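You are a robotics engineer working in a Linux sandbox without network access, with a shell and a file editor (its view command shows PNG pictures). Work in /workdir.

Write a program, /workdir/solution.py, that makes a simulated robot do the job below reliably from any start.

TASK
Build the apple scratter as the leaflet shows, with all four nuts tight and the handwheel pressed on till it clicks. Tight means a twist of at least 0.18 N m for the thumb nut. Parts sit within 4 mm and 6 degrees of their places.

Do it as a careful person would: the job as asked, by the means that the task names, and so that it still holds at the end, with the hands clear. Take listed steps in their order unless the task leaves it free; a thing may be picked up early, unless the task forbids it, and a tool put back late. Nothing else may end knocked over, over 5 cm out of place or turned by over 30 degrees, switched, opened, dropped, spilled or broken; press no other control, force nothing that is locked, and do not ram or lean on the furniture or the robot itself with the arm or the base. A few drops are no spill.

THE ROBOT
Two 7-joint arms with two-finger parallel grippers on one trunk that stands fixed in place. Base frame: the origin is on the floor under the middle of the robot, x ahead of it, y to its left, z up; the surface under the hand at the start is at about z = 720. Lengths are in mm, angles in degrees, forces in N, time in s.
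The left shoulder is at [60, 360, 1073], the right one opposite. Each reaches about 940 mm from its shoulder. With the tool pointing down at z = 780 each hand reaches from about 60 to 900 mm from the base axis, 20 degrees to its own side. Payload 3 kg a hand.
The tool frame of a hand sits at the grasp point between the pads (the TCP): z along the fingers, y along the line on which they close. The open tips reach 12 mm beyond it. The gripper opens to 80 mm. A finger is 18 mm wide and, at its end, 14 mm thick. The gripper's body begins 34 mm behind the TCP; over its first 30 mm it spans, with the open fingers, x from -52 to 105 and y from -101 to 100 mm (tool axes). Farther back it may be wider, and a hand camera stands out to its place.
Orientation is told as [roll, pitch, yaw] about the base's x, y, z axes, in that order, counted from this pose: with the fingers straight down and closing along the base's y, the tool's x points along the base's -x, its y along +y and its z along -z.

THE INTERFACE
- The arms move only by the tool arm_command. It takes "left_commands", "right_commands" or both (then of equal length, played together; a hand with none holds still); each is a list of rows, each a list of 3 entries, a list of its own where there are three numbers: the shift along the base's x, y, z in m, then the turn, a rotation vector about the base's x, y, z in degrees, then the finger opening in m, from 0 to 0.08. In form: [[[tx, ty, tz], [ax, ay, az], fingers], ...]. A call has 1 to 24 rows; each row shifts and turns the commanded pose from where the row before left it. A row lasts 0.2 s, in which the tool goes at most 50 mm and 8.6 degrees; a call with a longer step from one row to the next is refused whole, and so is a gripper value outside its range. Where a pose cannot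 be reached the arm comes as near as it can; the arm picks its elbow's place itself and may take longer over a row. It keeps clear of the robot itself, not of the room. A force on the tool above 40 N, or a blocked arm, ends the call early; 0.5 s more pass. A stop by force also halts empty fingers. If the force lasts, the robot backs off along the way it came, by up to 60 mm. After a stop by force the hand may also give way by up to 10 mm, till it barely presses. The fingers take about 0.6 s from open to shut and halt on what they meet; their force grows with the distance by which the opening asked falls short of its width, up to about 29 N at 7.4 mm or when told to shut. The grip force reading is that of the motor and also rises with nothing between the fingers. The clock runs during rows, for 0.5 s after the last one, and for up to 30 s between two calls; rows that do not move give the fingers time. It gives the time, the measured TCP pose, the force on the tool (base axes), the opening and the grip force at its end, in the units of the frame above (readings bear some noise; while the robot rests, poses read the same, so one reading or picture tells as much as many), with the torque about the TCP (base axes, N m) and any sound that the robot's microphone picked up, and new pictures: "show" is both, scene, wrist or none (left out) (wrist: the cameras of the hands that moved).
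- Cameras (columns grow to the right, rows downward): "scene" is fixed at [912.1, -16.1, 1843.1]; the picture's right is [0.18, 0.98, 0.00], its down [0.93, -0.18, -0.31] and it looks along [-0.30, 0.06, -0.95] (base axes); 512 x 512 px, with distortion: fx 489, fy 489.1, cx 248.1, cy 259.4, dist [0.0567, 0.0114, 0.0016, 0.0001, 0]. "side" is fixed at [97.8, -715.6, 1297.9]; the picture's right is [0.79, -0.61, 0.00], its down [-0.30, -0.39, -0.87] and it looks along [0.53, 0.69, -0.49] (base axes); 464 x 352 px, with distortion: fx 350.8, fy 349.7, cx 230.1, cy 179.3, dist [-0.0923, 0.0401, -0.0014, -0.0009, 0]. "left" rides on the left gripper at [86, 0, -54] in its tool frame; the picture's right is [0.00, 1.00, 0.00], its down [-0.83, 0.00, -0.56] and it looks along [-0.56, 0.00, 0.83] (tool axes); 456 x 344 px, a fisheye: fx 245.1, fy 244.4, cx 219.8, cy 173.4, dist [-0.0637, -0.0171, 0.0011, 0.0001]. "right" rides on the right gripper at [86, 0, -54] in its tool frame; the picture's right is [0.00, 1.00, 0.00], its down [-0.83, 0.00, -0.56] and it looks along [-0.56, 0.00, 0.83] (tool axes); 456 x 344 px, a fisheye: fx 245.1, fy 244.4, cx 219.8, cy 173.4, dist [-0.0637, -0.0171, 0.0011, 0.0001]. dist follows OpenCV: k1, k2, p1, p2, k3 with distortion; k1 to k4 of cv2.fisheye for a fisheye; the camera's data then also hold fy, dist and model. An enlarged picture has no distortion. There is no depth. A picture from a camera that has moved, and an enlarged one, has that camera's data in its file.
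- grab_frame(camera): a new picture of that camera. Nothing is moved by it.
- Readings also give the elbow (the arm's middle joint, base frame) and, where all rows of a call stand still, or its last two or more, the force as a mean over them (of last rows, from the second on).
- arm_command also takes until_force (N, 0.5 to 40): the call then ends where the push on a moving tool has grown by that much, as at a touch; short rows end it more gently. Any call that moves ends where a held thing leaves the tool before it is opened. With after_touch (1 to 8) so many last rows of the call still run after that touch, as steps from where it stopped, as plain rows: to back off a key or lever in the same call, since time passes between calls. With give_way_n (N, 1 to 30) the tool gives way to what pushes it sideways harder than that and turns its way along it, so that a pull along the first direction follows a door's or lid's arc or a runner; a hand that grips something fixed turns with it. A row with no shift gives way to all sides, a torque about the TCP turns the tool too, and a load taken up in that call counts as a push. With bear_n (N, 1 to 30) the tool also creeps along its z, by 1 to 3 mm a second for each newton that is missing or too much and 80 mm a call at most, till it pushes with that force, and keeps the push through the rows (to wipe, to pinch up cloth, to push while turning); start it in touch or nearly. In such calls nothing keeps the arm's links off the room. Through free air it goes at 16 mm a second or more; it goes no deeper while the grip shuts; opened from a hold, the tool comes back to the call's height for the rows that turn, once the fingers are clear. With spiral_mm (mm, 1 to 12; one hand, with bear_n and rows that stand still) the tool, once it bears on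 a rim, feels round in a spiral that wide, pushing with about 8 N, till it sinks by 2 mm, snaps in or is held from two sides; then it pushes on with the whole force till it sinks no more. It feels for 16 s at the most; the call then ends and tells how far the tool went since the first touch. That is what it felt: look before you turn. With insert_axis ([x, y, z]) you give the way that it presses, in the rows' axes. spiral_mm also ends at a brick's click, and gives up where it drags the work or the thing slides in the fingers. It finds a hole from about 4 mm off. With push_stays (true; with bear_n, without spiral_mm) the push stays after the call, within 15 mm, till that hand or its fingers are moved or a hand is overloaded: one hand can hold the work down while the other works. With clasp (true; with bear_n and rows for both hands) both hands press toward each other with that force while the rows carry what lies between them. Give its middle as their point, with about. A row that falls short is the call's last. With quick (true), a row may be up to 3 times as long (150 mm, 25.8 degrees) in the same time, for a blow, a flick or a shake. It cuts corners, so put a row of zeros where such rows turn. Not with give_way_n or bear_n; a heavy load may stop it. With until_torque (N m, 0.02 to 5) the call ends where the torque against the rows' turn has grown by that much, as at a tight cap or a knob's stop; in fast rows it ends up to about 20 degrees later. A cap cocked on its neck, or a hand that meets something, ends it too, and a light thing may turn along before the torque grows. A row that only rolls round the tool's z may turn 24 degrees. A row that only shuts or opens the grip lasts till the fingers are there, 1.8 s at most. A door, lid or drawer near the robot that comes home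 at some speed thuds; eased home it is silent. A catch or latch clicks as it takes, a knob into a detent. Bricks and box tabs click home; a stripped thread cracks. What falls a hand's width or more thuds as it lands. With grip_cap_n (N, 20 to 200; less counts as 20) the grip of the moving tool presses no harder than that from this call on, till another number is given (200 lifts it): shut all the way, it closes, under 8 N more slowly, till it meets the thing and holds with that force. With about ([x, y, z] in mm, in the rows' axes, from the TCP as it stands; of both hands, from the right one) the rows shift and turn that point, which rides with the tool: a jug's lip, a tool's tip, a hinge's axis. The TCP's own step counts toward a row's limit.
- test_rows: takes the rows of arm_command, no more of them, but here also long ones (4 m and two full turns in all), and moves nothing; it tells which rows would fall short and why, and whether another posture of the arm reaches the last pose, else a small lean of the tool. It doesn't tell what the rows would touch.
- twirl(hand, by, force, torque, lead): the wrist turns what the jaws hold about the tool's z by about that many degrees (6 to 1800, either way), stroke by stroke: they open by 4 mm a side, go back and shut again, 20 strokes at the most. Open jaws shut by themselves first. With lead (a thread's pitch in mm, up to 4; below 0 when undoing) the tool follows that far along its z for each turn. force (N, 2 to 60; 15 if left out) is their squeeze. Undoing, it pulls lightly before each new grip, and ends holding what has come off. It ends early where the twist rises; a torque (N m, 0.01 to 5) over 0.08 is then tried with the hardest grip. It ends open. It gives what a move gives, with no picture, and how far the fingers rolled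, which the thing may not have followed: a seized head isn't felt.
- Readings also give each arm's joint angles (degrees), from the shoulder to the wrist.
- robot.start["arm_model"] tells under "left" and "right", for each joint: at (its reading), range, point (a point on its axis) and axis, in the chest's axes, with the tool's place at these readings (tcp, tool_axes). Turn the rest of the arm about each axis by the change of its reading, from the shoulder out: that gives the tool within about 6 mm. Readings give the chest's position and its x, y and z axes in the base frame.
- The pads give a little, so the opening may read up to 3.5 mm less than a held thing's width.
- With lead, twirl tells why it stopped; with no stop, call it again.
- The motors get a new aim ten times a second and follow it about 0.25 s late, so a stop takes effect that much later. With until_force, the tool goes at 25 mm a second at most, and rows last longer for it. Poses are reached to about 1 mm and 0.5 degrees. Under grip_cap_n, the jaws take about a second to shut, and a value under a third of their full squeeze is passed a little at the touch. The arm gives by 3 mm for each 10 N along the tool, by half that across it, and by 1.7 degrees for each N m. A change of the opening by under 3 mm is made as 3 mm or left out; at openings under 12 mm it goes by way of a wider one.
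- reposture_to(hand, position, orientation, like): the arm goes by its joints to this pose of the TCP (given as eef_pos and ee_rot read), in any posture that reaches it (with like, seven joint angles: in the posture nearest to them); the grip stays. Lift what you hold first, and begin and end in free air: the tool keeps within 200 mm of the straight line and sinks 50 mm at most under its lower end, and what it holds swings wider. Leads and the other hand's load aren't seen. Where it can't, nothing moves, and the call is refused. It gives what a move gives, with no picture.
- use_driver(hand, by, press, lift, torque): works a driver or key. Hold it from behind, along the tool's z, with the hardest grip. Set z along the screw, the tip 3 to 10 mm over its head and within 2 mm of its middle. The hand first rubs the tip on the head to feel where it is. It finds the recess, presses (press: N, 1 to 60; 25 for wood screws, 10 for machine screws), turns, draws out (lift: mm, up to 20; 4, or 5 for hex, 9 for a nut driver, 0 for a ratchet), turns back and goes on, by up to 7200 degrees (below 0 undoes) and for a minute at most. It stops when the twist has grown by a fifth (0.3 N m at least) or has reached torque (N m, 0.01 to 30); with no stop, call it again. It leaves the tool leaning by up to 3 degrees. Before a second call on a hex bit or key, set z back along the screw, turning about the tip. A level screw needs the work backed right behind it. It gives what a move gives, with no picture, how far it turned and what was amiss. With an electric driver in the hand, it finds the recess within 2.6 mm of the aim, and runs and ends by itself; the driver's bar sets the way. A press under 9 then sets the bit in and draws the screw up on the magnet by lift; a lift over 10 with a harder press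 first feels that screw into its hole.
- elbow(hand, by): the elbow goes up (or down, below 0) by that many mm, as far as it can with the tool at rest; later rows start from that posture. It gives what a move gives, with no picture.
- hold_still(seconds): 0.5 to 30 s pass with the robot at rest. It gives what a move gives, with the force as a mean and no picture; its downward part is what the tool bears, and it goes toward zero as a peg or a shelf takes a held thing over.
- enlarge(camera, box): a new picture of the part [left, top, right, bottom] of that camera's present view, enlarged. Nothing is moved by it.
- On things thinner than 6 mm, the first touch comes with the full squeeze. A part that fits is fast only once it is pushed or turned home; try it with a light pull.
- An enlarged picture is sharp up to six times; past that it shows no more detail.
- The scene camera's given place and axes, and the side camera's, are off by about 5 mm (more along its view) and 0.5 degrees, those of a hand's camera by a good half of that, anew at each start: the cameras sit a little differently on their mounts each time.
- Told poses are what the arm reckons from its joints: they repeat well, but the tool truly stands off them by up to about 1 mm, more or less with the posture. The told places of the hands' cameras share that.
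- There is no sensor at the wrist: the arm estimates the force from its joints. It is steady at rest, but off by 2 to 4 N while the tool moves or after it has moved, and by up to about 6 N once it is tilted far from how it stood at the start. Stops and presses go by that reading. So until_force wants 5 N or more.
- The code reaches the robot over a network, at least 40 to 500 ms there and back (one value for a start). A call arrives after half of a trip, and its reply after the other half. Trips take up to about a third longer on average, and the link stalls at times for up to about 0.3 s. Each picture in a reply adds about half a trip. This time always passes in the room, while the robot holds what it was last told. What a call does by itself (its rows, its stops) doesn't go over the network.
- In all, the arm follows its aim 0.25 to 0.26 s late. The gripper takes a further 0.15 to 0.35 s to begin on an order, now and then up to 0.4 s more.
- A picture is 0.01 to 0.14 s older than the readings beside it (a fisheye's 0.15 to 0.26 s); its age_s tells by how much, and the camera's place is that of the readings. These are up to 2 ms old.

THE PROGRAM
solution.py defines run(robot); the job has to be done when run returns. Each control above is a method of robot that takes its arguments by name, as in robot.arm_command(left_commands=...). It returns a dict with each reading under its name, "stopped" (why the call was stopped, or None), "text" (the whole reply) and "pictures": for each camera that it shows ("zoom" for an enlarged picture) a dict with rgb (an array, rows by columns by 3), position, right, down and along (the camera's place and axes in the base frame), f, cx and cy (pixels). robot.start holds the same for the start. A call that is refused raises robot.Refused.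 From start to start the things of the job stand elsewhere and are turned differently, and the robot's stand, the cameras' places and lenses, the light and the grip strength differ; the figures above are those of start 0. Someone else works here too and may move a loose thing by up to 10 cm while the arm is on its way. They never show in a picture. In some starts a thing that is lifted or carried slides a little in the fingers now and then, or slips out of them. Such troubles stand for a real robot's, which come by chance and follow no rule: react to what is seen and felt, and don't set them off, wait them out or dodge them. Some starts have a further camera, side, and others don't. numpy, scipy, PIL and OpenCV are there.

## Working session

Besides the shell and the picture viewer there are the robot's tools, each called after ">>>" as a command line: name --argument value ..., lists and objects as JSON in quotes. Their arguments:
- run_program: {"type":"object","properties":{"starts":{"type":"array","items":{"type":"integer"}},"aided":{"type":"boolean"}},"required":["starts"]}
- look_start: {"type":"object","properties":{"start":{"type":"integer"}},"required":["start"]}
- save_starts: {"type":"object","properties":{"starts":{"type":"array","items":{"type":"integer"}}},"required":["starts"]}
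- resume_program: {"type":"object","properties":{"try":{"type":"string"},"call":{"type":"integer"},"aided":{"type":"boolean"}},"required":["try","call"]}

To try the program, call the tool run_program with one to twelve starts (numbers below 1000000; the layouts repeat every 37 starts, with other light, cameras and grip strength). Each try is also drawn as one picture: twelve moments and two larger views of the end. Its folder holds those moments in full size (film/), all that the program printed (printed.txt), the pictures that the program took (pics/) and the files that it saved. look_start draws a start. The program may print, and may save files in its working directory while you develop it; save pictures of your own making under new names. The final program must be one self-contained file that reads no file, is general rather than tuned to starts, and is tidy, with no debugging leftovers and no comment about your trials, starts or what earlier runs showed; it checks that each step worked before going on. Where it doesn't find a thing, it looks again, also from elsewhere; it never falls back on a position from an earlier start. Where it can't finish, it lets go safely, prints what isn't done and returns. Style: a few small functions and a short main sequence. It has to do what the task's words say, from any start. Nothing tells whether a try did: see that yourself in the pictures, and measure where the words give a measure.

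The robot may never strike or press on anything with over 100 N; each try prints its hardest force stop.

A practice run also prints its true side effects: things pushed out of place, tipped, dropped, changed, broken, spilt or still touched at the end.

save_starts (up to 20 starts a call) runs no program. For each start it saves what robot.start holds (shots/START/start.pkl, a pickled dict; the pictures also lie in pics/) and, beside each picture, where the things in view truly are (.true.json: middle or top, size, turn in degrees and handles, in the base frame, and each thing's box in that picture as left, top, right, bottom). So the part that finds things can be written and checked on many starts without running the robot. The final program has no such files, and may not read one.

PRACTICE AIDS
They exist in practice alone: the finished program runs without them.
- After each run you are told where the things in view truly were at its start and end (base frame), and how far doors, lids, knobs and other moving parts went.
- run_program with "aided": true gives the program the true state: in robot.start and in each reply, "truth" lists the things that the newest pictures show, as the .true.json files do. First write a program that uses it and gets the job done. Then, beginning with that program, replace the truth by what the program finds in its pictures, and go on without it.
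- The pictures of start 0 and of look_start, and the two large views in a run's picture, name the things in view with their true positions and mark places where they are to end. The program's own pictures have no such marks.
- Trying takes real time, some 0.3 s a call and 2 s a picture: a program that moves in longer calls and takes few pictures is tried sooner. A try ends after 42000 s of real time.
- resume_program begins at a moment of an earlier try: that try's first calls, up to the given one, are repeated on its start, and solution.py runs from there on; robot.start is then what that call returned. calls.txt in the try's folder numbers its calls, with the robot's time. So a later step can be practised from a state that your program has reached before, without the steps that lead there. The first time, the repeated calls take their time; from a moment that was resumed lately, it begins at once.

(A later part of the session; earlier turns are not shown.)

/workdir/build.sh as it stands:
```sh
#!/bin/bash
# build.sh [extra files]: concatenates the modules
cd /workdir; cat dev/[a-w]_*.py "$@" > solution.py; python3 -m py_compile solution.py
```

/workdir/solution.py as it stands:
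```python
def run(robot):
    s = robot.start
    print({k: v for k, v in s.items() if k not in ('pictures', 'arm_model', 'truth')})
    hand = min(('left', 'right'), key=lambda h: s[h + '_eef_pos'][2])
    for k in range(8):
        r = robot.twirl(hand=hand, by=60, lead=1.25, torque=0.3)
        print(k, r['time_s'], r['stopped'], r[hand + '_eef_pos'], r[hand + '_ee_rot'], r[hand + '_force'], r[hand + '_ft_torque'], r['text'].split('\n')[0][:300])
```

```bash
cd /workdir; ./build.sh; cmp solution.py /tmp/solution_v9.py && echo same; wc -l solution.py dev/*.py; ls runs | tail -20
```

```text
same
  2113 solution.py
    82 dev/a_geo.py
   120 dev/b_shape.py
   137 dev/c_parts.py
   192 dev/d_edge.py
    34 dev/dv.py
    27 dev/e2.py
    35 dev/e3.py
    29 dev/e4.py
   227 dev/e_find.py
   189 dev/f_arm.py
   452 dev/g_plan.py
   203 dev/h_look.py
    71 dev/h_route.py
   362 dev/i_act.py
    78 dev/j_main.py
    28 dev/ortho.py
    73 dev/x1.py
    68 dev/x2.py
    14 dev/x2a.py
    27 dev/x3.py
    22 dev/x4.py
    20 dev/x5.py
    17 dev/x6.py
     8 dev/xbias.py
    29 dev/xdbg.py
    19 dev/xdrag.py
    20 dev/xdrop.py
    27 dev/xflip.py
    58 dev/xlib.py
    91 dev/xlog.py
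    12 dev/xres.py
    26 dev/xres0.py
    32 dev/xtruth.py
  4942 total
035_start206
035_start207
035_start208
035_start209
035_start210
035_start211
037_start209
038_start124
038_start125
038_start126
038_start127
038_start128
038_start129
038_start130
038_start131
038_start132
038_start133
038_start134
038_start135
039_start126
```

```bash
cd /workdir; cat dev/i_act.py
```

```text
# ---------------------------------------------------------------- taking and placing parts

# How far from its seat a part first meets the scratter.
ENTRY = dict(dish=5, cheek=141, bush=26, board=60, drum=36, rail=41, hopper=19, nut=11, wheel=20.5)
THREAD_TOP, PITCH = 7.3, 1.25
# Where a load may have slid to along the pads, how far round there it is sought, and how much better it has to match.
SLIDES = [((0, 0), (0, 0), 0), ((0, 0), (7, 9), 0.02), ((0, 0), (14, 24), 0.08)]
SLIDES += [(place, (9, 9), 0.1) for place in ((0, 17), (-17, 0), (17, 0), (-15, 15), (15, 15))]
# How far aside and turned a part is offered at each attempt.
ATTEMPTS = ((0, 0, 0), (0, 0, 0), (0.7, 0, 0), (-0.7, 0, 0.35), (0, 0.7, 0), (0, -0.7, -0.35))


class Load:
    """A part in the fingers: its pose in the tool's frame, the gap that it leaves, and where it came from."""

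    def __init__(self, kind, grip, gap, home):
        self.kind, self.shape, self.grip, self.gap, self.home = kind, SHAPES[kind], grip, gap, home


def sight(arm, part, others):
    """Measures from close by where the part lies. Small parts look much alike in all rests, so they must match well."""
    view, size = arm.look(carry(part.pose, part.shape.corners)), part.shape.size
    turns = part.kind != 'nut' or abs(part.pose[2, 2]) < 0.9
    item = single(part.kind, part.pose, (3, 3, 0.3, 0, 0, 3 * turns))
    search([view], item, others, np.array([6, 6, 0, 0, 0, min(12, 300 / size) * turns]))
    item.guess = item.pose
    refine([view], [item], others)
    if item.match < (0.65 if size < 30 and tilt(part.pose) < 1 else SURE):
        raise Trouble(f'the {part.kind} is not where it was')
    part.pose = item.where


def check_grip(arm):
    if arm.opening or abs(arm.read('finger_gap') - arm.load.gap) > min(3.5, arm.load.gap / 2):
        kind, arm.load = arm.load.kind, None
        raise Trouble(f'the {kind} is not in the fingers')


def feel(arm, others):
    """Measures how the load lies in the fingers; tells by how much it has slid."""
    check_grip(arm)
    load, tool = arm.load, arm.tool
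    view = arm.look(carry(tool @ load.grip, load.shape.corners))
    best = None
    for (x, z), (shift, turn), margin in SLIDES:
        item = Item([(load.shape, load.grip)], tool @ pose(x, 0, z), (2, 1, 2, 0.5, 3, 0.7))
        search([view], item, others, np.array([shift, 0, 0.8 * shift, 0, turn, 0]), max(1, shift / 7))
        item.guess = item.pose
        refine([view], [item], others, rounds=(2, 1, 0.5))
        if best is None or item.match > best.match + margin and item.seen > 0.4 * best.seen:
            best = item
        if best.seen < 0.02:
            return 0
    if best.match < SURE:
        raise Trouble(f'the {load.kind} has turned in the fingers')
    load.grip = inv(tool) @ best.pose @ load.grip
    return np.abs(as_step(inv(tool) @ best.pose)).max()


def back_off(arm, distance, **options):
    arm.must_go(pose(*distance * arm.way) @ arm.tool, **options)


def descend(arm, tool):
    """Comes to the pose, feeling for anything in the way; tells whether it got there."""
    before = pose(*22 * arm.way) @ tool
    for _ in range(2):
        if not arm.go(before, until_force=8):
            arm.settle(before, 0.5)
            if not arm.go(tool, pace=4, rest=2, until_force=7) or arm.off(tool) < 2.5:
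                return True
        back_off(arm, 8)
    return False


def reach_for(bench, move, opening):
    """Brings the hand before the part and looks at it; tells the tool's pose at the part as it lies now."""
    arm, part = move.arm, move.part
    grasp, arm.opening = inv(part.pose) @ move.tool, opening
    arm.failed.append(move.tool)
    travel(arm, bench, pose(*70 * approach(move.tool)) @ move.tool)
    arm.way = approach(move.tool)
    bench.loose.remove(part)
    sight(arm, part, bench.bodies())
    return part.pose @ grasp


def step_back(arm, bench, kind, where):
    """Draws back from a part that was left there, and looks how it lies."""
    arm.way, part = approach(arm.tool), Part(kind, settled(SHAPES[kind], where))
    back_off(arm, 70, pace=20, rest=3)
    arm.way = EZ
    sight(arm, part, bench.bodies())
    bench.loose.append(part)


def drag(bench, move):
    arm, part = move.arm, move.part
    shift = move.goal @ inv(part.pose)
    tool = reach_for(bench, move, 0)
    arm.go(raised(tool, 14), until_force=8)
    if not arm.go(raised(tool, -7), pace=2, until_force=5) or arm.off(tool) > 8:
        raise Trouble(f'the fingertips do not get at the {part.kind}')
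    arm.go(shift @ arm.tool, pace=6, bear_n=12 if part.shape.size > 30 else 7)
    where = shift @ part.pose
    step_back(arm, bench, part.kind, raised(where, TABLE - carry(where, part.shape.corners)[:, 2].min()))
    arm.failed.pop()


def pick(bench, move, giver=None):
    """Takes the part up, or out of the giver's hand."""
    arm, part, hold = move.arm, move.part, move.hold
    tool = reach_for(bench, move, hold.opening)
    if not (arm.reaches(tool) and descend(arm, tool)):
        raise Trouble(f'the hand does not get at the {part.kind}')
    if hold.creep:
        arm.fingers(hold.width + 4.2)
        arm.go(tool @ pose(x=hold.creep), pace=2, rest=2)
    gap = arm.fingers(0)
    if not hold.width - min(9, 0.7 * hold.width) < gap < hold.width + 3:
        arm.fingers(hold.opening)
        raise Trouble(f'the fingers missed the {part.kind}')
    arm.failed.pop()
    where, arm.way = tool @ inv(hold.pose), EZ
    arm.load = Load(part.kind, inv(arm.tool) @ where, gap, move.goal if giver else where)
    if giver:
        giver.way = -giver.tool[:3, 2]
        leave(giver)
        park(giver)
    back_off(arm, 25, pace=8, rest=3)
    feel(arm, bench.bodies())
    if np.linalg.norm((inv(arm.load.grip) - hold.pose)[:3, 3]) > 12:
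        raise Trouble(f'the {part.kind} has slid too far in the fingers')


def release(arm):
    arm.fingers(min(80, arm.load.gap + 13))
    arm.load = None


def lay_down(arm, bench, where):
    """Puts the load on the table, or back into its stand."""
    load = arm.load
    travel(arm, bench, raised(where, 32) @ inv(load.grip))
    feel(arm, bench.bodies())
    arm.settle(raised(where, 22) @ inv(load.grip), 0.6)
    if not arm.go(raised(where, 4) @ inv(load.grip), pace=4, rest=0, until_force=6):
        arm.go(raised(where, -2) @ inv(load.grip), pace=1, until_force=6)
    release(arm)
    step_back(arm, bench, load.kind, where)


def hand_over(arms, bench, giver):
    """Rights the handwheel: the hand that has it by a spoke shows its hub to the other, which lays it down."""
    shown = pose(410, 0, 1005, yaw=90 * giver.side) @ pose(pitch=68.5) @ ON_CRANK
    travel(giver, bench, shown @ inv(giver.load.grip))
    feel(giver, bench.bodies())
    points, wheel = cloud(bench.things()), Part('wheel', giver.tool @ giver.load.grip)
    bench.loose.append(wheel)
    move = take(arms[arms[0] is giver], wheel, Hold((0, 0, 25), 180, 40, 26), points)
    move = laid_out(arms, bench, move._replace(goal=giver.load.home), bench)[1]
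    pick(bench, move, giver)
    lay_down(move.arm, bench, move.goal)


def over_seat(arm, bench, seat, height):
    """The tool's pose that holds the load so far out of its seat."""
    return pose(*height * bench.way(arm.load.kind)) @ bench.base @ seat @ inv(arm.load.grip)


def off_seat(arm, bench, seat):
    return (arm.tool @ arm.load.grip - bench.base @ seat)[:3, 3] @ bench.way(arm.load.kind)


def size_up(arm, bench, held=(), widely=True):
    """Measures where the scratter stands, in one picture with what the hand holds."""
    view, scratter = arm.look(), bench.scratter()
    if widely:
        search([view], scratter, bench.around() + [item.bodies[0] for item in held], np.array([6, 6, 0, 0, 0, 2]), 1.0)
        scratter.guess = scratter.pose
    refine([view], [scratter, *held], bench.around(), rounds=(2, 1, 0.6))
    if scratter.match < SURE:
        raise Trouble('the scratter is not where it was')
    bench.stand(scratter.pose)


def aim(arm, bench, seat, height, widely=False):
    """Holds the load before its seat and measures both."""
    arm.settle(over_seat(arm, bench, seat, height))
    held = Item([(arm.load.shape, arm.load.grip)], arm.tool, (0.7, 0.3, 0.7, 0.1, 1, 0.3))
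    size_up(arm, bench, [held], widely)
    arm.load.grip = inv(arm.tool) @ held.pose @ arm.load.grip


def feel_for_rod(arm, bench, seat):
    """Feels round for the rods; tells whether the load sank onto them. The scratter may be drawn along by that."""
    height = off_seat(arm, bench, seat)
    arm.send([arm.tool] * 4, bear_n=8, spiral_mm=3)
    drawn = (arm.tool @ arm.load.grip - bench.base @ seat)[:2, 3]
    sunk = off_seat(arm, bench, seat) < max(height - 3, THREAD_TOP + 2)
    if sunk and np.linalg.norm(drawn) > 1.5:
        bench.stand(pose(*drawn) @ bench.base)
        size_up(arm, bench, [Item([(arm.load.shape, arm.load.grip)], arm.tool, np.zeros(6))], arm.load.kind != 'hopper')
    return sunk


def insert(arm, bench, seat):
    """Takes the load into its seat; where it lands on a rim, tries again a little aside or feels for the hole."""
    kind, others = arm.load.kind, bench.bodies()
    entry, end = ENTRY[kind], dict(nut=THREAD_TOP, wheel=4, drum=1.2).get(kind, 0)
    travel(arm, bench, over_seat(arm, bench, seat, entry + (55 if kind == 'wheel' else 20)))
    arm.way = bench.way(kind)
    feel(arm, others)
    aim(arm, bench, seat, entry + 15, kind != 'hopper')
    for attempt, (x, y, yaw) in enumerate(ATTEMPTS):
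        aim(arm, bench, seat, entry + 5)
        aim(arm, bench, seat, entry + 5)
        target = seat @ pose(x, y, yaw=yaw)
        arm.settle(over_seat(arm, bench, target, entry + 3))
        stopped = arm.go(over_seat(arm, bench, target, entry - 4), pace=2, rest=2, until_force=6)
        on_rods = kind == 'nut' or stopped and attempt % 2 and kind in ('cheek', 'rail', 'hopper')
        if on_rods and off_seat(arm, bench, seat) > end + 2:
            stopped = not feel_for_rod(arm, bench, seat)
        if not stopped and kind != 'nut' and feel(arm, others) < 2:
            arm.go(pose(*(end - 3 - off_seat(arm, bench, seat)) * arm.way) @ arm.tool, pace=5, until_force=8)
        feel(arm, others)
        if off_seat(arm, bench, seat) < end + 2:
            return
        back_off(arm, entry + 5 - off_seat(arm, bench, seat), until_force=15)
        feel(arm, others)
    raise Trouble(f'the {kind} does not go in')


def leave(arm):
    """Lets go of the fitted part and draws back."""
    release(arm)
    back_off(arm, 70, pace=15, rest=3)
    arm.way = EZ


def confirm(arm, bench, kind, seat):
    """Looks whether the part sits in its place."""
    scratter, item = bench.scratter(), single(kind, bench.base @ seat, (2, 2, 2, 1, 1, 1))
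    refine([arm.look()], [scratter, item], bench.around(), rounds=(2, 1, 0.6))
    step = as_step(inv(scratter.pose @ seat) @ item.where)
    if item.match < 0.7 * SURE or np.linalg.norm(step[:3]) > 3.8 or np.linalg.norm(step[3:]) > 5:
        raise Trouble(f'the {kind} does not sit in its place')


# ---------------------------------------------------------------- nuts and handwheel

def on_nut(bench, seat, height, yaw):
    """The tool's pose on a nut that is so high above its seat; at yaw 0 the camera is on the outer side."""
    return bench.base @ pose(*seat[:2, 3], seat[2, 3] + height + 23, yaw=yaw - 90 * np.sign(seat[1, 3])) @ DOWN


def window(arm, bench, seat):
    """The yaws from which and to which the hand can turn the nut, clear of the funnel."""
    yaws = [yaw for yaw in range(45, -46, -5) if freedom(arm, on_nut(bench, seat, 0, yaw)) > 1.5]
    return (yaws[0], yaws[-1]) if yaws else (0, 0)


def start_nut(arm, bench, seat):
    """Turns the held nut onto the first thread and lets go of it."""
    now = as_step(inv(on_nut(bench, seat, 0, 0)) @ arm.tool)[5]
    turn = max(0, -window(arm, bench, seat)[1] - now)
    arm.go(arm.tool @ pose(yaw=turn))
    release(arm)
    bench.thread = THREAD_TOP - PITCH * turn / 360


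def nut_height(arm, bench, seat, expected):
    """Measures where the scratter stands, and how high the nut stands above its seat."""
    view = arm.look(carry(bench.base @ seat, list(itertools.product((-26, 26), (-26, 26), (-16, 32)))))
    rest = Bench(bench.base, bench.built[:-1]).scratter((1.5, 1.5, 0.5, 0.05, 0.05, 0.3))
    refine([view], [rest], [(SHAPES['nut'], bench.base @ raised(seat, expected))], rounds=(2, 1, 0.5))
    nut = single('nut', rest.pose @ raised(seat, expected), (0.4, 0.4, 2, 0, 0, 0))
    search([view], nut, rest.bodies, np.array([0.5, 0.5, 4, 0, 0, 0]), 0.5)
    nut.guess = nut.pose
    refine([view], [nut], rest.bodies)
    if nut.match < SURE:
        raise Trouble('the nut is not on its rod')
    bench.stand(rest.pose)
    return (nut.where - rest.pose @ seat)[2, 3]


def strokes(sweep):
    """Rows that grip the nut, turn it, let go, turn back and follow it down."""
    zero, turns = [0, 0, 0], [[0, 0, sweep / 4]] * 4
    return ([[zero, zero, 0]] + [[zero, np.negative(turn).tolist(), 0] for turn in turns] + [[zero, zero, 0.034]]
            + [[zero, turn, 0.034] for turn in turns] + [[[0, 0, -PITCH * sweep / 360e3], zero, 0.034]])


def run_down(arm, bench, seat, first, last):
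    """Turns the nut down by quick strokes till it is nearly home."""
    for turn in itertools.count():
        arm.settle(on_nut(bench, seat, bench.thread, first), 1.0)
        if turn % 4 == 0:
            nut_height(arm, bench, seat, bench.thread)
        count = min(2, int((bench.thread - 0.4) / (PITCH * (first - last) / 360)))
        if count < 1:
            return
        arm.link.call('arm_command', **{arm.name + '_commands': strokes(first - last) * count})
        bench.thread -= count * PITCH * (first - last) / 360


def tighten(arms, bench):
    """Runs the last nut down, twists it tight and looks whether it is home."""
    seat = bench.built[-1][1]
    arm = alone(arms, max(arms, key=lambda arm: np.subtract(*window(arm, bench, seat)) + 35 * (arm.tool[2, 3] < 950)))
    first, last = window(arm, bench, seat)
    arm.opening = 34
    if np.linalg.norm((arm.tool - on_nut(bench, seat, bench.thread, 0))[:3, 3]) > 10:
        travel(arm, bench, on_nut(bench, seat, 40, first))
        arm.must_go(on_nut(bench, seat, bench.thread, first), until_force=8)
    run_down(arm, bench, seat, first, last)
    for _ in range(40):
        reply = arm.link.call('twirl', hand=arm.name, by=min(60, first - last), lead=PITCH, torque=0.3)
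        arm.settle(on_nut(bench, seat, 0, first), 1.0)
        if 'torque asked for' in str(reply['stopped']) and nut_height(arm, bench, seat, 0) < 2:
            arm.must_go(raised(arm.tool, 40), pace=15)
            bench.thread = None
            return
    raise Trouble('the nut does not get tight')


def back_up(arm, bench):
    """Sets the open fingertips against the cheek opposite the handwheel."""
    points, way = cloud(bench.things()), -bench.base[:3, 0]
    tools = [bench.base @ pose(-70, 0, 110, pitch=-lean) @ pose(z=12, yaw=yaw) @ DOWN
             for lean in (60, 50, 70, 40) for yaw in (0, 180)]
    tool = max(tools, key=lambda tool: room(arm, pose(*20 * way) @ tool, 40, points))
    arm.opening = 40
    travel(arm, bench, pose(*50 * way) @ tool)
    arm.way = way
    arm.must_go(pose(*16 * way) @ tool, pace=10, rest=2)
    arm.go(pose(*2 * way) @ tool, pace=2, until_force=5)


def close_in(arms, distance):
    """Moves both hands toward what lies between them; the one that only backs it goes less far."""
    rows = {arm.name + '_commands': arm.rows([pose(*-distance * (1 if arm.load else 0.65) * arm.way) @ arm.tool] * 4)
            for arm in arms}
    return arms[0].link.call('arm_command', **rows)['stopped']


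def press_wheel(arms, arm, bench):
    """Presses the wheel on against the other hand, a little harder each time, till it clicks."""
    other, link, depth = arms[arms[0] is arm], arm.link, 0
    link.sounds = ''
    back_up(other, bench)
    while 'snap' not in link.sounds and depth < 40 and abs(np.dot(arm.read('force'), arm.way)) < 36:
        depth += 1.5
        if close_in(arms, 1.5):
            depth = 0
            break
    close_in(arms, -depth - 2)
    withdraw(other)
    if 'snap' not in link.sounds:
        raise Trouble('the handwheel did not click')
```

```bash
cd /workdir; cat dev/f_arm.py dev/j_main.py dev/h_route.py
```

```text
# ---------------------------------------------------------------- the arms

Posture = collections.namedtuple('Posture', 'wrist elbow inward joints')
SHAKE = np.outer((1, -0.75, 0.5, -0.3, 0.15, 0, 0), (1.2, 1.2, 0, 0.4, 0.4, 0.7))


def split(tool):
    """A tool pose as its place, its lean from straight down (a level rotation vector) and its yaw."""
    axis = cross(-EZ, tool[:3, 2])
    lean = unit(axis) * np.degrees(np.arccos(np.clip(-tool[2, 2], -1, 1)))
    return np.r_[tool[:3, 3], lean[:2], heading(inv(nudge(np.r_[0, 0, 0, lean])) @ tool @ DOWN)]


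def join(v):
    return nudge(np.r_[v[:5], 0]) @ pose(yaw=v[5]) @ DOWN


class Link:
    """The robot and its latest readings."""

    def __init__(self, robot):
        self.robot, self.readings, self.sounds = robot, dict(robot.start), ''

    def call(self, name, **arguments):
        reply = getattr(self.robot, name)(**arguments)
        self.readings.update(reply)
        self.sounds += str(reply.get('heard') or '')
        return reply


class Arm:
    def __init__(self, link, name):
        self.link, self.name = link, name
        self.side = 1 if name == 'left' else -1
        model = link.robot.start['arm_model'][name]
        self.shoulder = np.add(model['point'][0], link.robot.start['chest position'])
        self.parking = pose(400, 480 * self.side, 1080) @ DOWN
        self.lens = link.robot.start['pictures'][name]
        self.mount_error = Item([], np.eye(4), (3, 3, 3, 0.4, 0.4, 0.4))
        self.opening, self.shifts, self.failed = 80.0, [], []
        self.load, self.way = None, EZ

    def read(self, what):
        return self.link.readings[f'{self.name}_{what}']

    @property
    def tool(self):
        return pose(*self.read('eef_pos'), *self.read('ee_rot')) @ DOWN

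    def posture(self, tool):
        """Where the wrist and the elbow would be with the elbow up, and the joint angles for that."""
        axis = tool[:3, 2]
        hub = tool[:3, 3] - 207 * axis
        forearm, across = unit(hub - self.shoulder - 200 * EZ), unit(cross(EZ, hub - self.shoulder))
        for _ in range(4):
            back, plain = forearm @ axis * axis - forearm, cross(across, axis)
            back = unit((-back if back @ plain < 0 and forearm @ axis > 0.9 else back) + 0.01 * plain)
            wrist = hub + 88 * back
            span, way = np.linalg.norm(wrist - self.shoulder), unit(wrist - self.shoulder)
            out, across = min(327, (span ** 2 + 327 ** 2 - 393 ** 2) / (2 * span)), unit(cross(EZ, way))
            elbow = self.shoulder + out * way + np.sqrt(max(0, 327 ** 2 - out ** 2)) * cross(way, across)
            forearm = unit(wrist - elbow + 0.214 * cross(across, wrist - elbow))
        hinge, upper = cross(axis, back), angle(EZ, elbow - self.shoulder, across) - 14.6
        return Posture(wrist, elbow, -self.side * hinge, np.array([
            -self.side * self.bearing(wrist), upper, 0, angle(EZ, forearm, across) % 360 - upper,
            -self.side * angle(across, hinge, forearm), angle(forearm, axis, hinge),
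            (self.side * angle(tool[:3, 0], back, axis) + 225) % 360 - 225]))

    def bearing(self, point):
        return np.degrees(np.arctan2(*(point[:2] - self.shoulder[:2])[::-1]))

    def over(self, tool, height):
        """The pose raised to at least that height, and shifted where the wrist would be too near or too far."""
        tool = raised(tool, max(0, height - tool[2, 3]))
        *out, up = self.posture(tool).wrist - self.shoulder
        radius = np.linalg.norm(out)
        return pose(*(np.clip(radius, 270, np.sqrt(712 ** 2 - up ** 2)) / radius - 1) * np.array(out)) @ tool

    def straighten(self):
        """Brings the elbow back over the arm, as it drifts aside. The hand swings, so a long way is gone aloft."""
        for _ in range(3):
            if abs(self.read('joint angles')[2]) < 8:
                return
            if np.abs(self.posture(self.tool).joints - self.read('joint angles')).max() > 36:
                self.must_go(self.over(self.tool, 1040), within=np.inf, pace=30, rest=0)
            with contextlib.suppress(self.link.robot.Refused):
                self.swing(self.tool)

    def swing(self, tool):
        """Goes to the pose by the joints, with the elbow up."""
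        turn = Rotation.from_matrix((tool @ DOWN)[:3, :3]).as_euler('xyz', degrees=True)
        self.link.call('reposture_to', hand=self.name, position=tool[:3, 3].tolist(), orientation=turn.tolist(),
                       like=self.posture(tool).joints.tolist())

    def wound(self, tool):
        """The tool's pose split up, with the yaw counted within the last joint's range."""
        v = split(tool)
        near = self.bearing(v) + self.side * self.posture(tool).joints[6]
        v[5] = near + (v[5] - near + 180) % 360 - 180
        return v

    def path(self, start, goal, pace=40.0, via=None, upright=False):
        """Steps from one pose to the other; the tool turns evenly. It may go round by a place, and be upright there."""
        a, b = self.wound(start), self.wound(goal)
        corner = (a + b) / 2
        corner[:2] = corner[:2] if via is None else via
        first, second = (np.linalg.norm(end[:3] - corner[:3]) + 3 * upright * np.hypot(*end[3:5]) + 1e-6
                         for end in (a, b))
        share = first / (first + second)
        corner[3:] = (a[3:] + share * (b - a)[3:]) * [not upright, not upright, 1]
        turn = np.hypot(*(a - corner)[3:5]) + np.hypot(*(b - corner)[3:5]) + abs(b[5] - a[5])
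        n = int(np.ceil(max((first + second) / pace, turn / 8, 1) - 1e-3))
        shares = np.arange(1, n + 1) / n if n < 3 else np.r_[(np.arange(n) + 0.5) / n, 1]
        return [join(v) for v in np.transpose([np.interp(shares, (0, share, 1), ends) for ends in zip(a, corner, b)])]

    def rows(self, poses):
        poses = [self.tool] + list(poses)
        return [[((b[:3, 3] - a[:3, 3]) / 1000).tolist(), as_step(b @ inv(a))[3:].tolist(), self.opening / 1000]
                for a, b in zip(poses, poses[1:])]

    def send(self, poses, **options):
        """Runs through the poses; tells why the arm stopped early, if it did."""
        rows = self.rows(poses)
        for first in range(0, len(rows), 24):
            reply = self.link.call('arm_command', **{self.name + '_commands': rows[first:first + 24]}, **options)
            if reply['stopped']:
                return reply['stopped']
        return None

    def go(self, *goals, pace=40.0, rest=1, **options):
        poses = [self.tool]
        for goal in goals:
            poses += self.path(poses[-1], goal, pace)
        return self.send(poses[1:] + poses[-1:] * rest, **options)

    def off(self, goal):
        return np.abs(as_step(inv(goal) @ self.tool)).max()

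    def must_go(self, *goals, within=4, **options):
        for route in (goals, goals[-1:]):
            stopped = self.go(*route, **options)
            if stopped:
                raise Trouble(f'the {self.name} hand was stopped: {stopped}')
            if self.off(goals[-1]) < within:
                return
        raise Trouble(f'the {self.name} hand falls short')

    def reaches(self, *goals):
        reply = self.link.call('test_rows', **{self.name + '_commands': self.rows(goals)})
        return 'every row is in reach' in reply['text']

    def settle(self, goal, within=0.35, tries=4):
        """Brings the tool to the goal closely; a fading shake frees the joints from their friction."""
        for _ in range(tries):
            error = as_step(inv(goal) @ self.tool)
            if np.abs(error[:3]).max() < within and np.abs(error[3:]).max() < 0.6 * within:
                return
            if self.send(self.path(self.tool, goal, 10) + [goal @ nudge(step) for step in SHAKE]):
                break
        if self.off(goal) > 1.5:
            raise Trouble(f'the {self.name} hand falls short')

    def fingers(self, opening, **options):
        self.opening = opening
        self.send([self.tool] * 3, **options)
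        return self.read('finger_gap')

    def view(self, picture):
        """The told places of camera and tool differ by a steady shift, which is taken off the camera's."""
        self.shifts.append(View(picture).tool[:3, 3] - self.tool[:3, 3])
        place = picture['position'] - np.median(self.shifts, axis=0)
        return View({**picture, 'position': place}, self.mount_error, self.read('finger_gap'))

    def look(self, points=None):
        """A picture of the hand's camera; enlarged around the points, if they leave room for that."""
        if points is None:
            return self.view(self.link.call('grab_frame', camera=self.name)['pictures'][self.name])
        camera = self.tool @ MOUNT
        wide = View({**self.lens, **dict(zip(('right', 'down', 'along', 'position'), camera[:3].T))}, self.mount_error)
        pixels, size = wide.project(points), np.array(wide.rgb.shape[1::-1])
        low, high = pixels.min(0).clip(0, size), pixels.max(0).clip(0, size)
        half = max((high - low).max() / 2 + 6, 38)
        if half > size[1] / 2:
            return self.look()
        middle = np.clip((low + high) / 2, half, size - half)
        box = np.r_[middle - half, middle + half].astype(int).tolist()
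        return self.view(self.link.call('enlarge', camera=self.name, box=box)['pictures']['zoom'])


# ---------------------------------------------------------------- the job

def carry_out(arms, bench, move):
    arm, kind = alone(arms, move.arm), move.part.kind
    if move.hold is None:
        return drag(bench, move)
    if kind == 'hopper' and move.seat is not None:  # once in the hand it will hide the scratter
        travel(arm, bench, raised(move.goal, 26) @ move.hold.pose)
        size_up(arm, bench)
    pick(bench, move)
    if kind == 'wheel' and move.part.pose[2, 2] < 0:
        return hand_over(arms, bench, arm)
    if move.seat is None:
        return lay_down(arm, bench, move.goal)
    insert(arm, bench, move.seat)
    if kind == 'nut':
        start_nut(arm, bench, move.seat)
    elif kind == 'wheel':
        press_wheel(arms, arm, bench)
        leave(arm)
    else:
        leave(arm)
        confirm(arm, bench, kind, move.seat)
    bench.built.append((kind, move.seat))


def build(arms, bench):
    for _ in range(3 * len(STEPS)):
        if bench.thread is not None:
            tighten(arms, bench)
        elif len(bench.built) < len(STEPS):
            carry_out(arms, bench, next_move(arms, bench))


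def put_back(arm, bench):
    """Puts what the hand still holds back where it came from, or else down where it is."""
    try:
        check_grip(arm)
        withdraw(arm, 0)
        lay_down(arm, bench, arm.load.home)
    finally:
        if arm.load:
            arm.go(raised(arm.tool, TABLE - arm.tool[2, 3]), pace=5, until_force=8)
            release(arm)


def clear_hands(arms, bench):
    for arm in sorted(arms, key=lambda arm: arm.load is not None):
        with contextlib.suppress(Trouble, arm.link.robot.Refused):
            if arm.load:
                put_back(arm, bench)
        with contextlib.suppress(Trouble, arm.link.robot.Refused):
            park(arm)


def run(robot):
    link, bench = Link(robot), None
    arms, done, stalls = [Arm(link, name) for name in HANDS], 0, 0
    while done < len(STEPS) and stalls < 15:
        try:
            if bench:
                survey(arms, bench, stalls)
            bench = bench or first_survey(arms)
            build(arms, bench)
        except (Trouble, robot.Refused) as trouble:
            print('Trouble:', trouble)
            if bench:
                bench.mishap = max(arms, key=lambda arm: arm.off(arm.parking)).tool[:2, 3]
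        clear_hands(arms, bench)
        stalls += 1
        if bench and bench.thread is not None:
            bench.built.pop()
            bench.thread = None
        if bench and len(bench.built) > done:
            done, stalls = len(bench.built), 0
    print('Not done: ' + ', '.join(STEPS[done:]) if STEPS[done:] else 'The scratter is built.')


# ---------------------------------------------------------------- ways across the bench

def cells(points):
    return tuple(((points[:, :2] - BENCH[0, 0]) / CELL).round().astype(int).clip(0, np.array(BENCH.shape[:2]) - 1).T)


def relief(points, reach, floor):
    """For each place of the bench, the height of the highest point within reach of it."""
    heights = np.full(BENCH.shape[:2], floor, np.float32)
    np.maximum.at(heights, cells(points), points[:, 2])
    return cv2.dilate(heights, cv2.getStructuringElement(cv2.MORPH_ELLIPSE, (2 * round(reach / CELL) + 1,) * 2))


class Router:
    """Finds ways on which a load stays low, and over bare table where it can, so that a slip does little harm."""

    def __init__(self, arm, bench):
        points, load = cloud(bench.things()), arm.load
        self.arm, self.pace = arm, 20 if load else 40
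        self.near, self.far = (relief(points, reach, TABLE + (0 if load else 100)) for reach in (24, 80))
        self.load = thinned(carry(load.grip, load.shape.skin)) if load else np.zeros((1, 3))
        self.bulk = np.vstack([self.load] + [thinned(carry(at, shape.skin)) for shape, at in gripper(80)])

    def least_height(self, tool):
        """The height of the tool at which the load, the hand and the arm pass over everything."""
        bulk = carry(tool, self.bulk)
        axes = np.vstack([np.linspace(a, b, 4) for a, b, _ in limbs(tool, self.arm.posture(tool))])
        lacking = np.r_[self.near[cells(bulk)] + 24 - bulk[:, 2], self.far[cells(axes)] + 75 - axes[:, 2]]
        return tool[2, 3] + lacking.max()

    def route(self, start, goal, via=None, upright=False):
        """The risk of the way by that place, and its poses. Joints that would have to race count as a risk too."""
        line = self.arm.path(start, goal, self.pace, via, upright)
        poses = [start] + [self.arm.over(tool, 0) for tool in line[:-1]] + [goal]
        heights = maximum_filter1d([self.least_height(tool) for tool in poses], 3, mode='nearest')
        if not self.arm.load:
            heights = np.maximum(heights, np.linspace(start[2, 3], goal[2, 3], len(poses)))
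        heights = grey_closing(np.r_[start[2, 3], heights, goal[2, 3]], 7, mode='nearest')
        heights[1], heights[-2] = heights[:2].max(), heights[-2:].max()
        poses = [raised(tool, height - tool[2, 3]) for tool, height in zip(poses, heights[1:])]
        loads = [carry(tool, self.load) for tool in poses]
        risks = [40 + load[:, 2].min() - TABLE + 4 * min(120, self.near[cells(load)].max() - TABLE) for load in loads]
        risks = np.add(risks, [2 * tilt(tool @ self.arm.load.grip) if self.arm.load else 0 for tool in poses])
        steps = np.abs(np.diff(heights)) / self.pace
        joints = np.array([self.arm.posture(tool).joints for tool in poses])
        racing = (np.abs(np.diff(joints, axis=0)).max(1) - 15).clip(0).sum()
        return risks @ (1 + (steps[:-1] + steps[1:]) / 2) + 200 * racing, poses

    def best(self, start, goal):
        a, b = start[:2, 3], goal[:2, 3]
        leaning = max(start[2, 2], goal[2, 2]) > -0.9
        vias = [via for via in VIAS if (self.arm.load or leaning) and self.arm.side * via[1] > -200
                and np.linalg.norm(via - self.arm.shoulder[:2]) < 780
                and np.linalg.norm(via - a) + np.linalg.norm(via - b) < np.linalg.norm(a - b) + 260]
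        routes = (self.route(start, goal, via, upright) for via in [None] + vias for upright in {False, leaning})
        return min(routes, key=lambda option: option[0])[1]


VIAS = np.array(list(itertools.product(range(330, 800, 65), range(-520, 521, 65))), float)


def travel(arm, bench, goal):
    """Takes the hand to the goal, which it comes down to from above."""
    router = Router(arm, bench)
    poses = router.best(arm.tool, goal)
    for first in range(0, len(poses), 12):
        arm.must_go(*poses[first:first + 12], within=60, pace=router.pace, rest=0)
        arm.straighten()
    arm.must_go(poses[-1], goal, pace=router.pace, rest=3)
```

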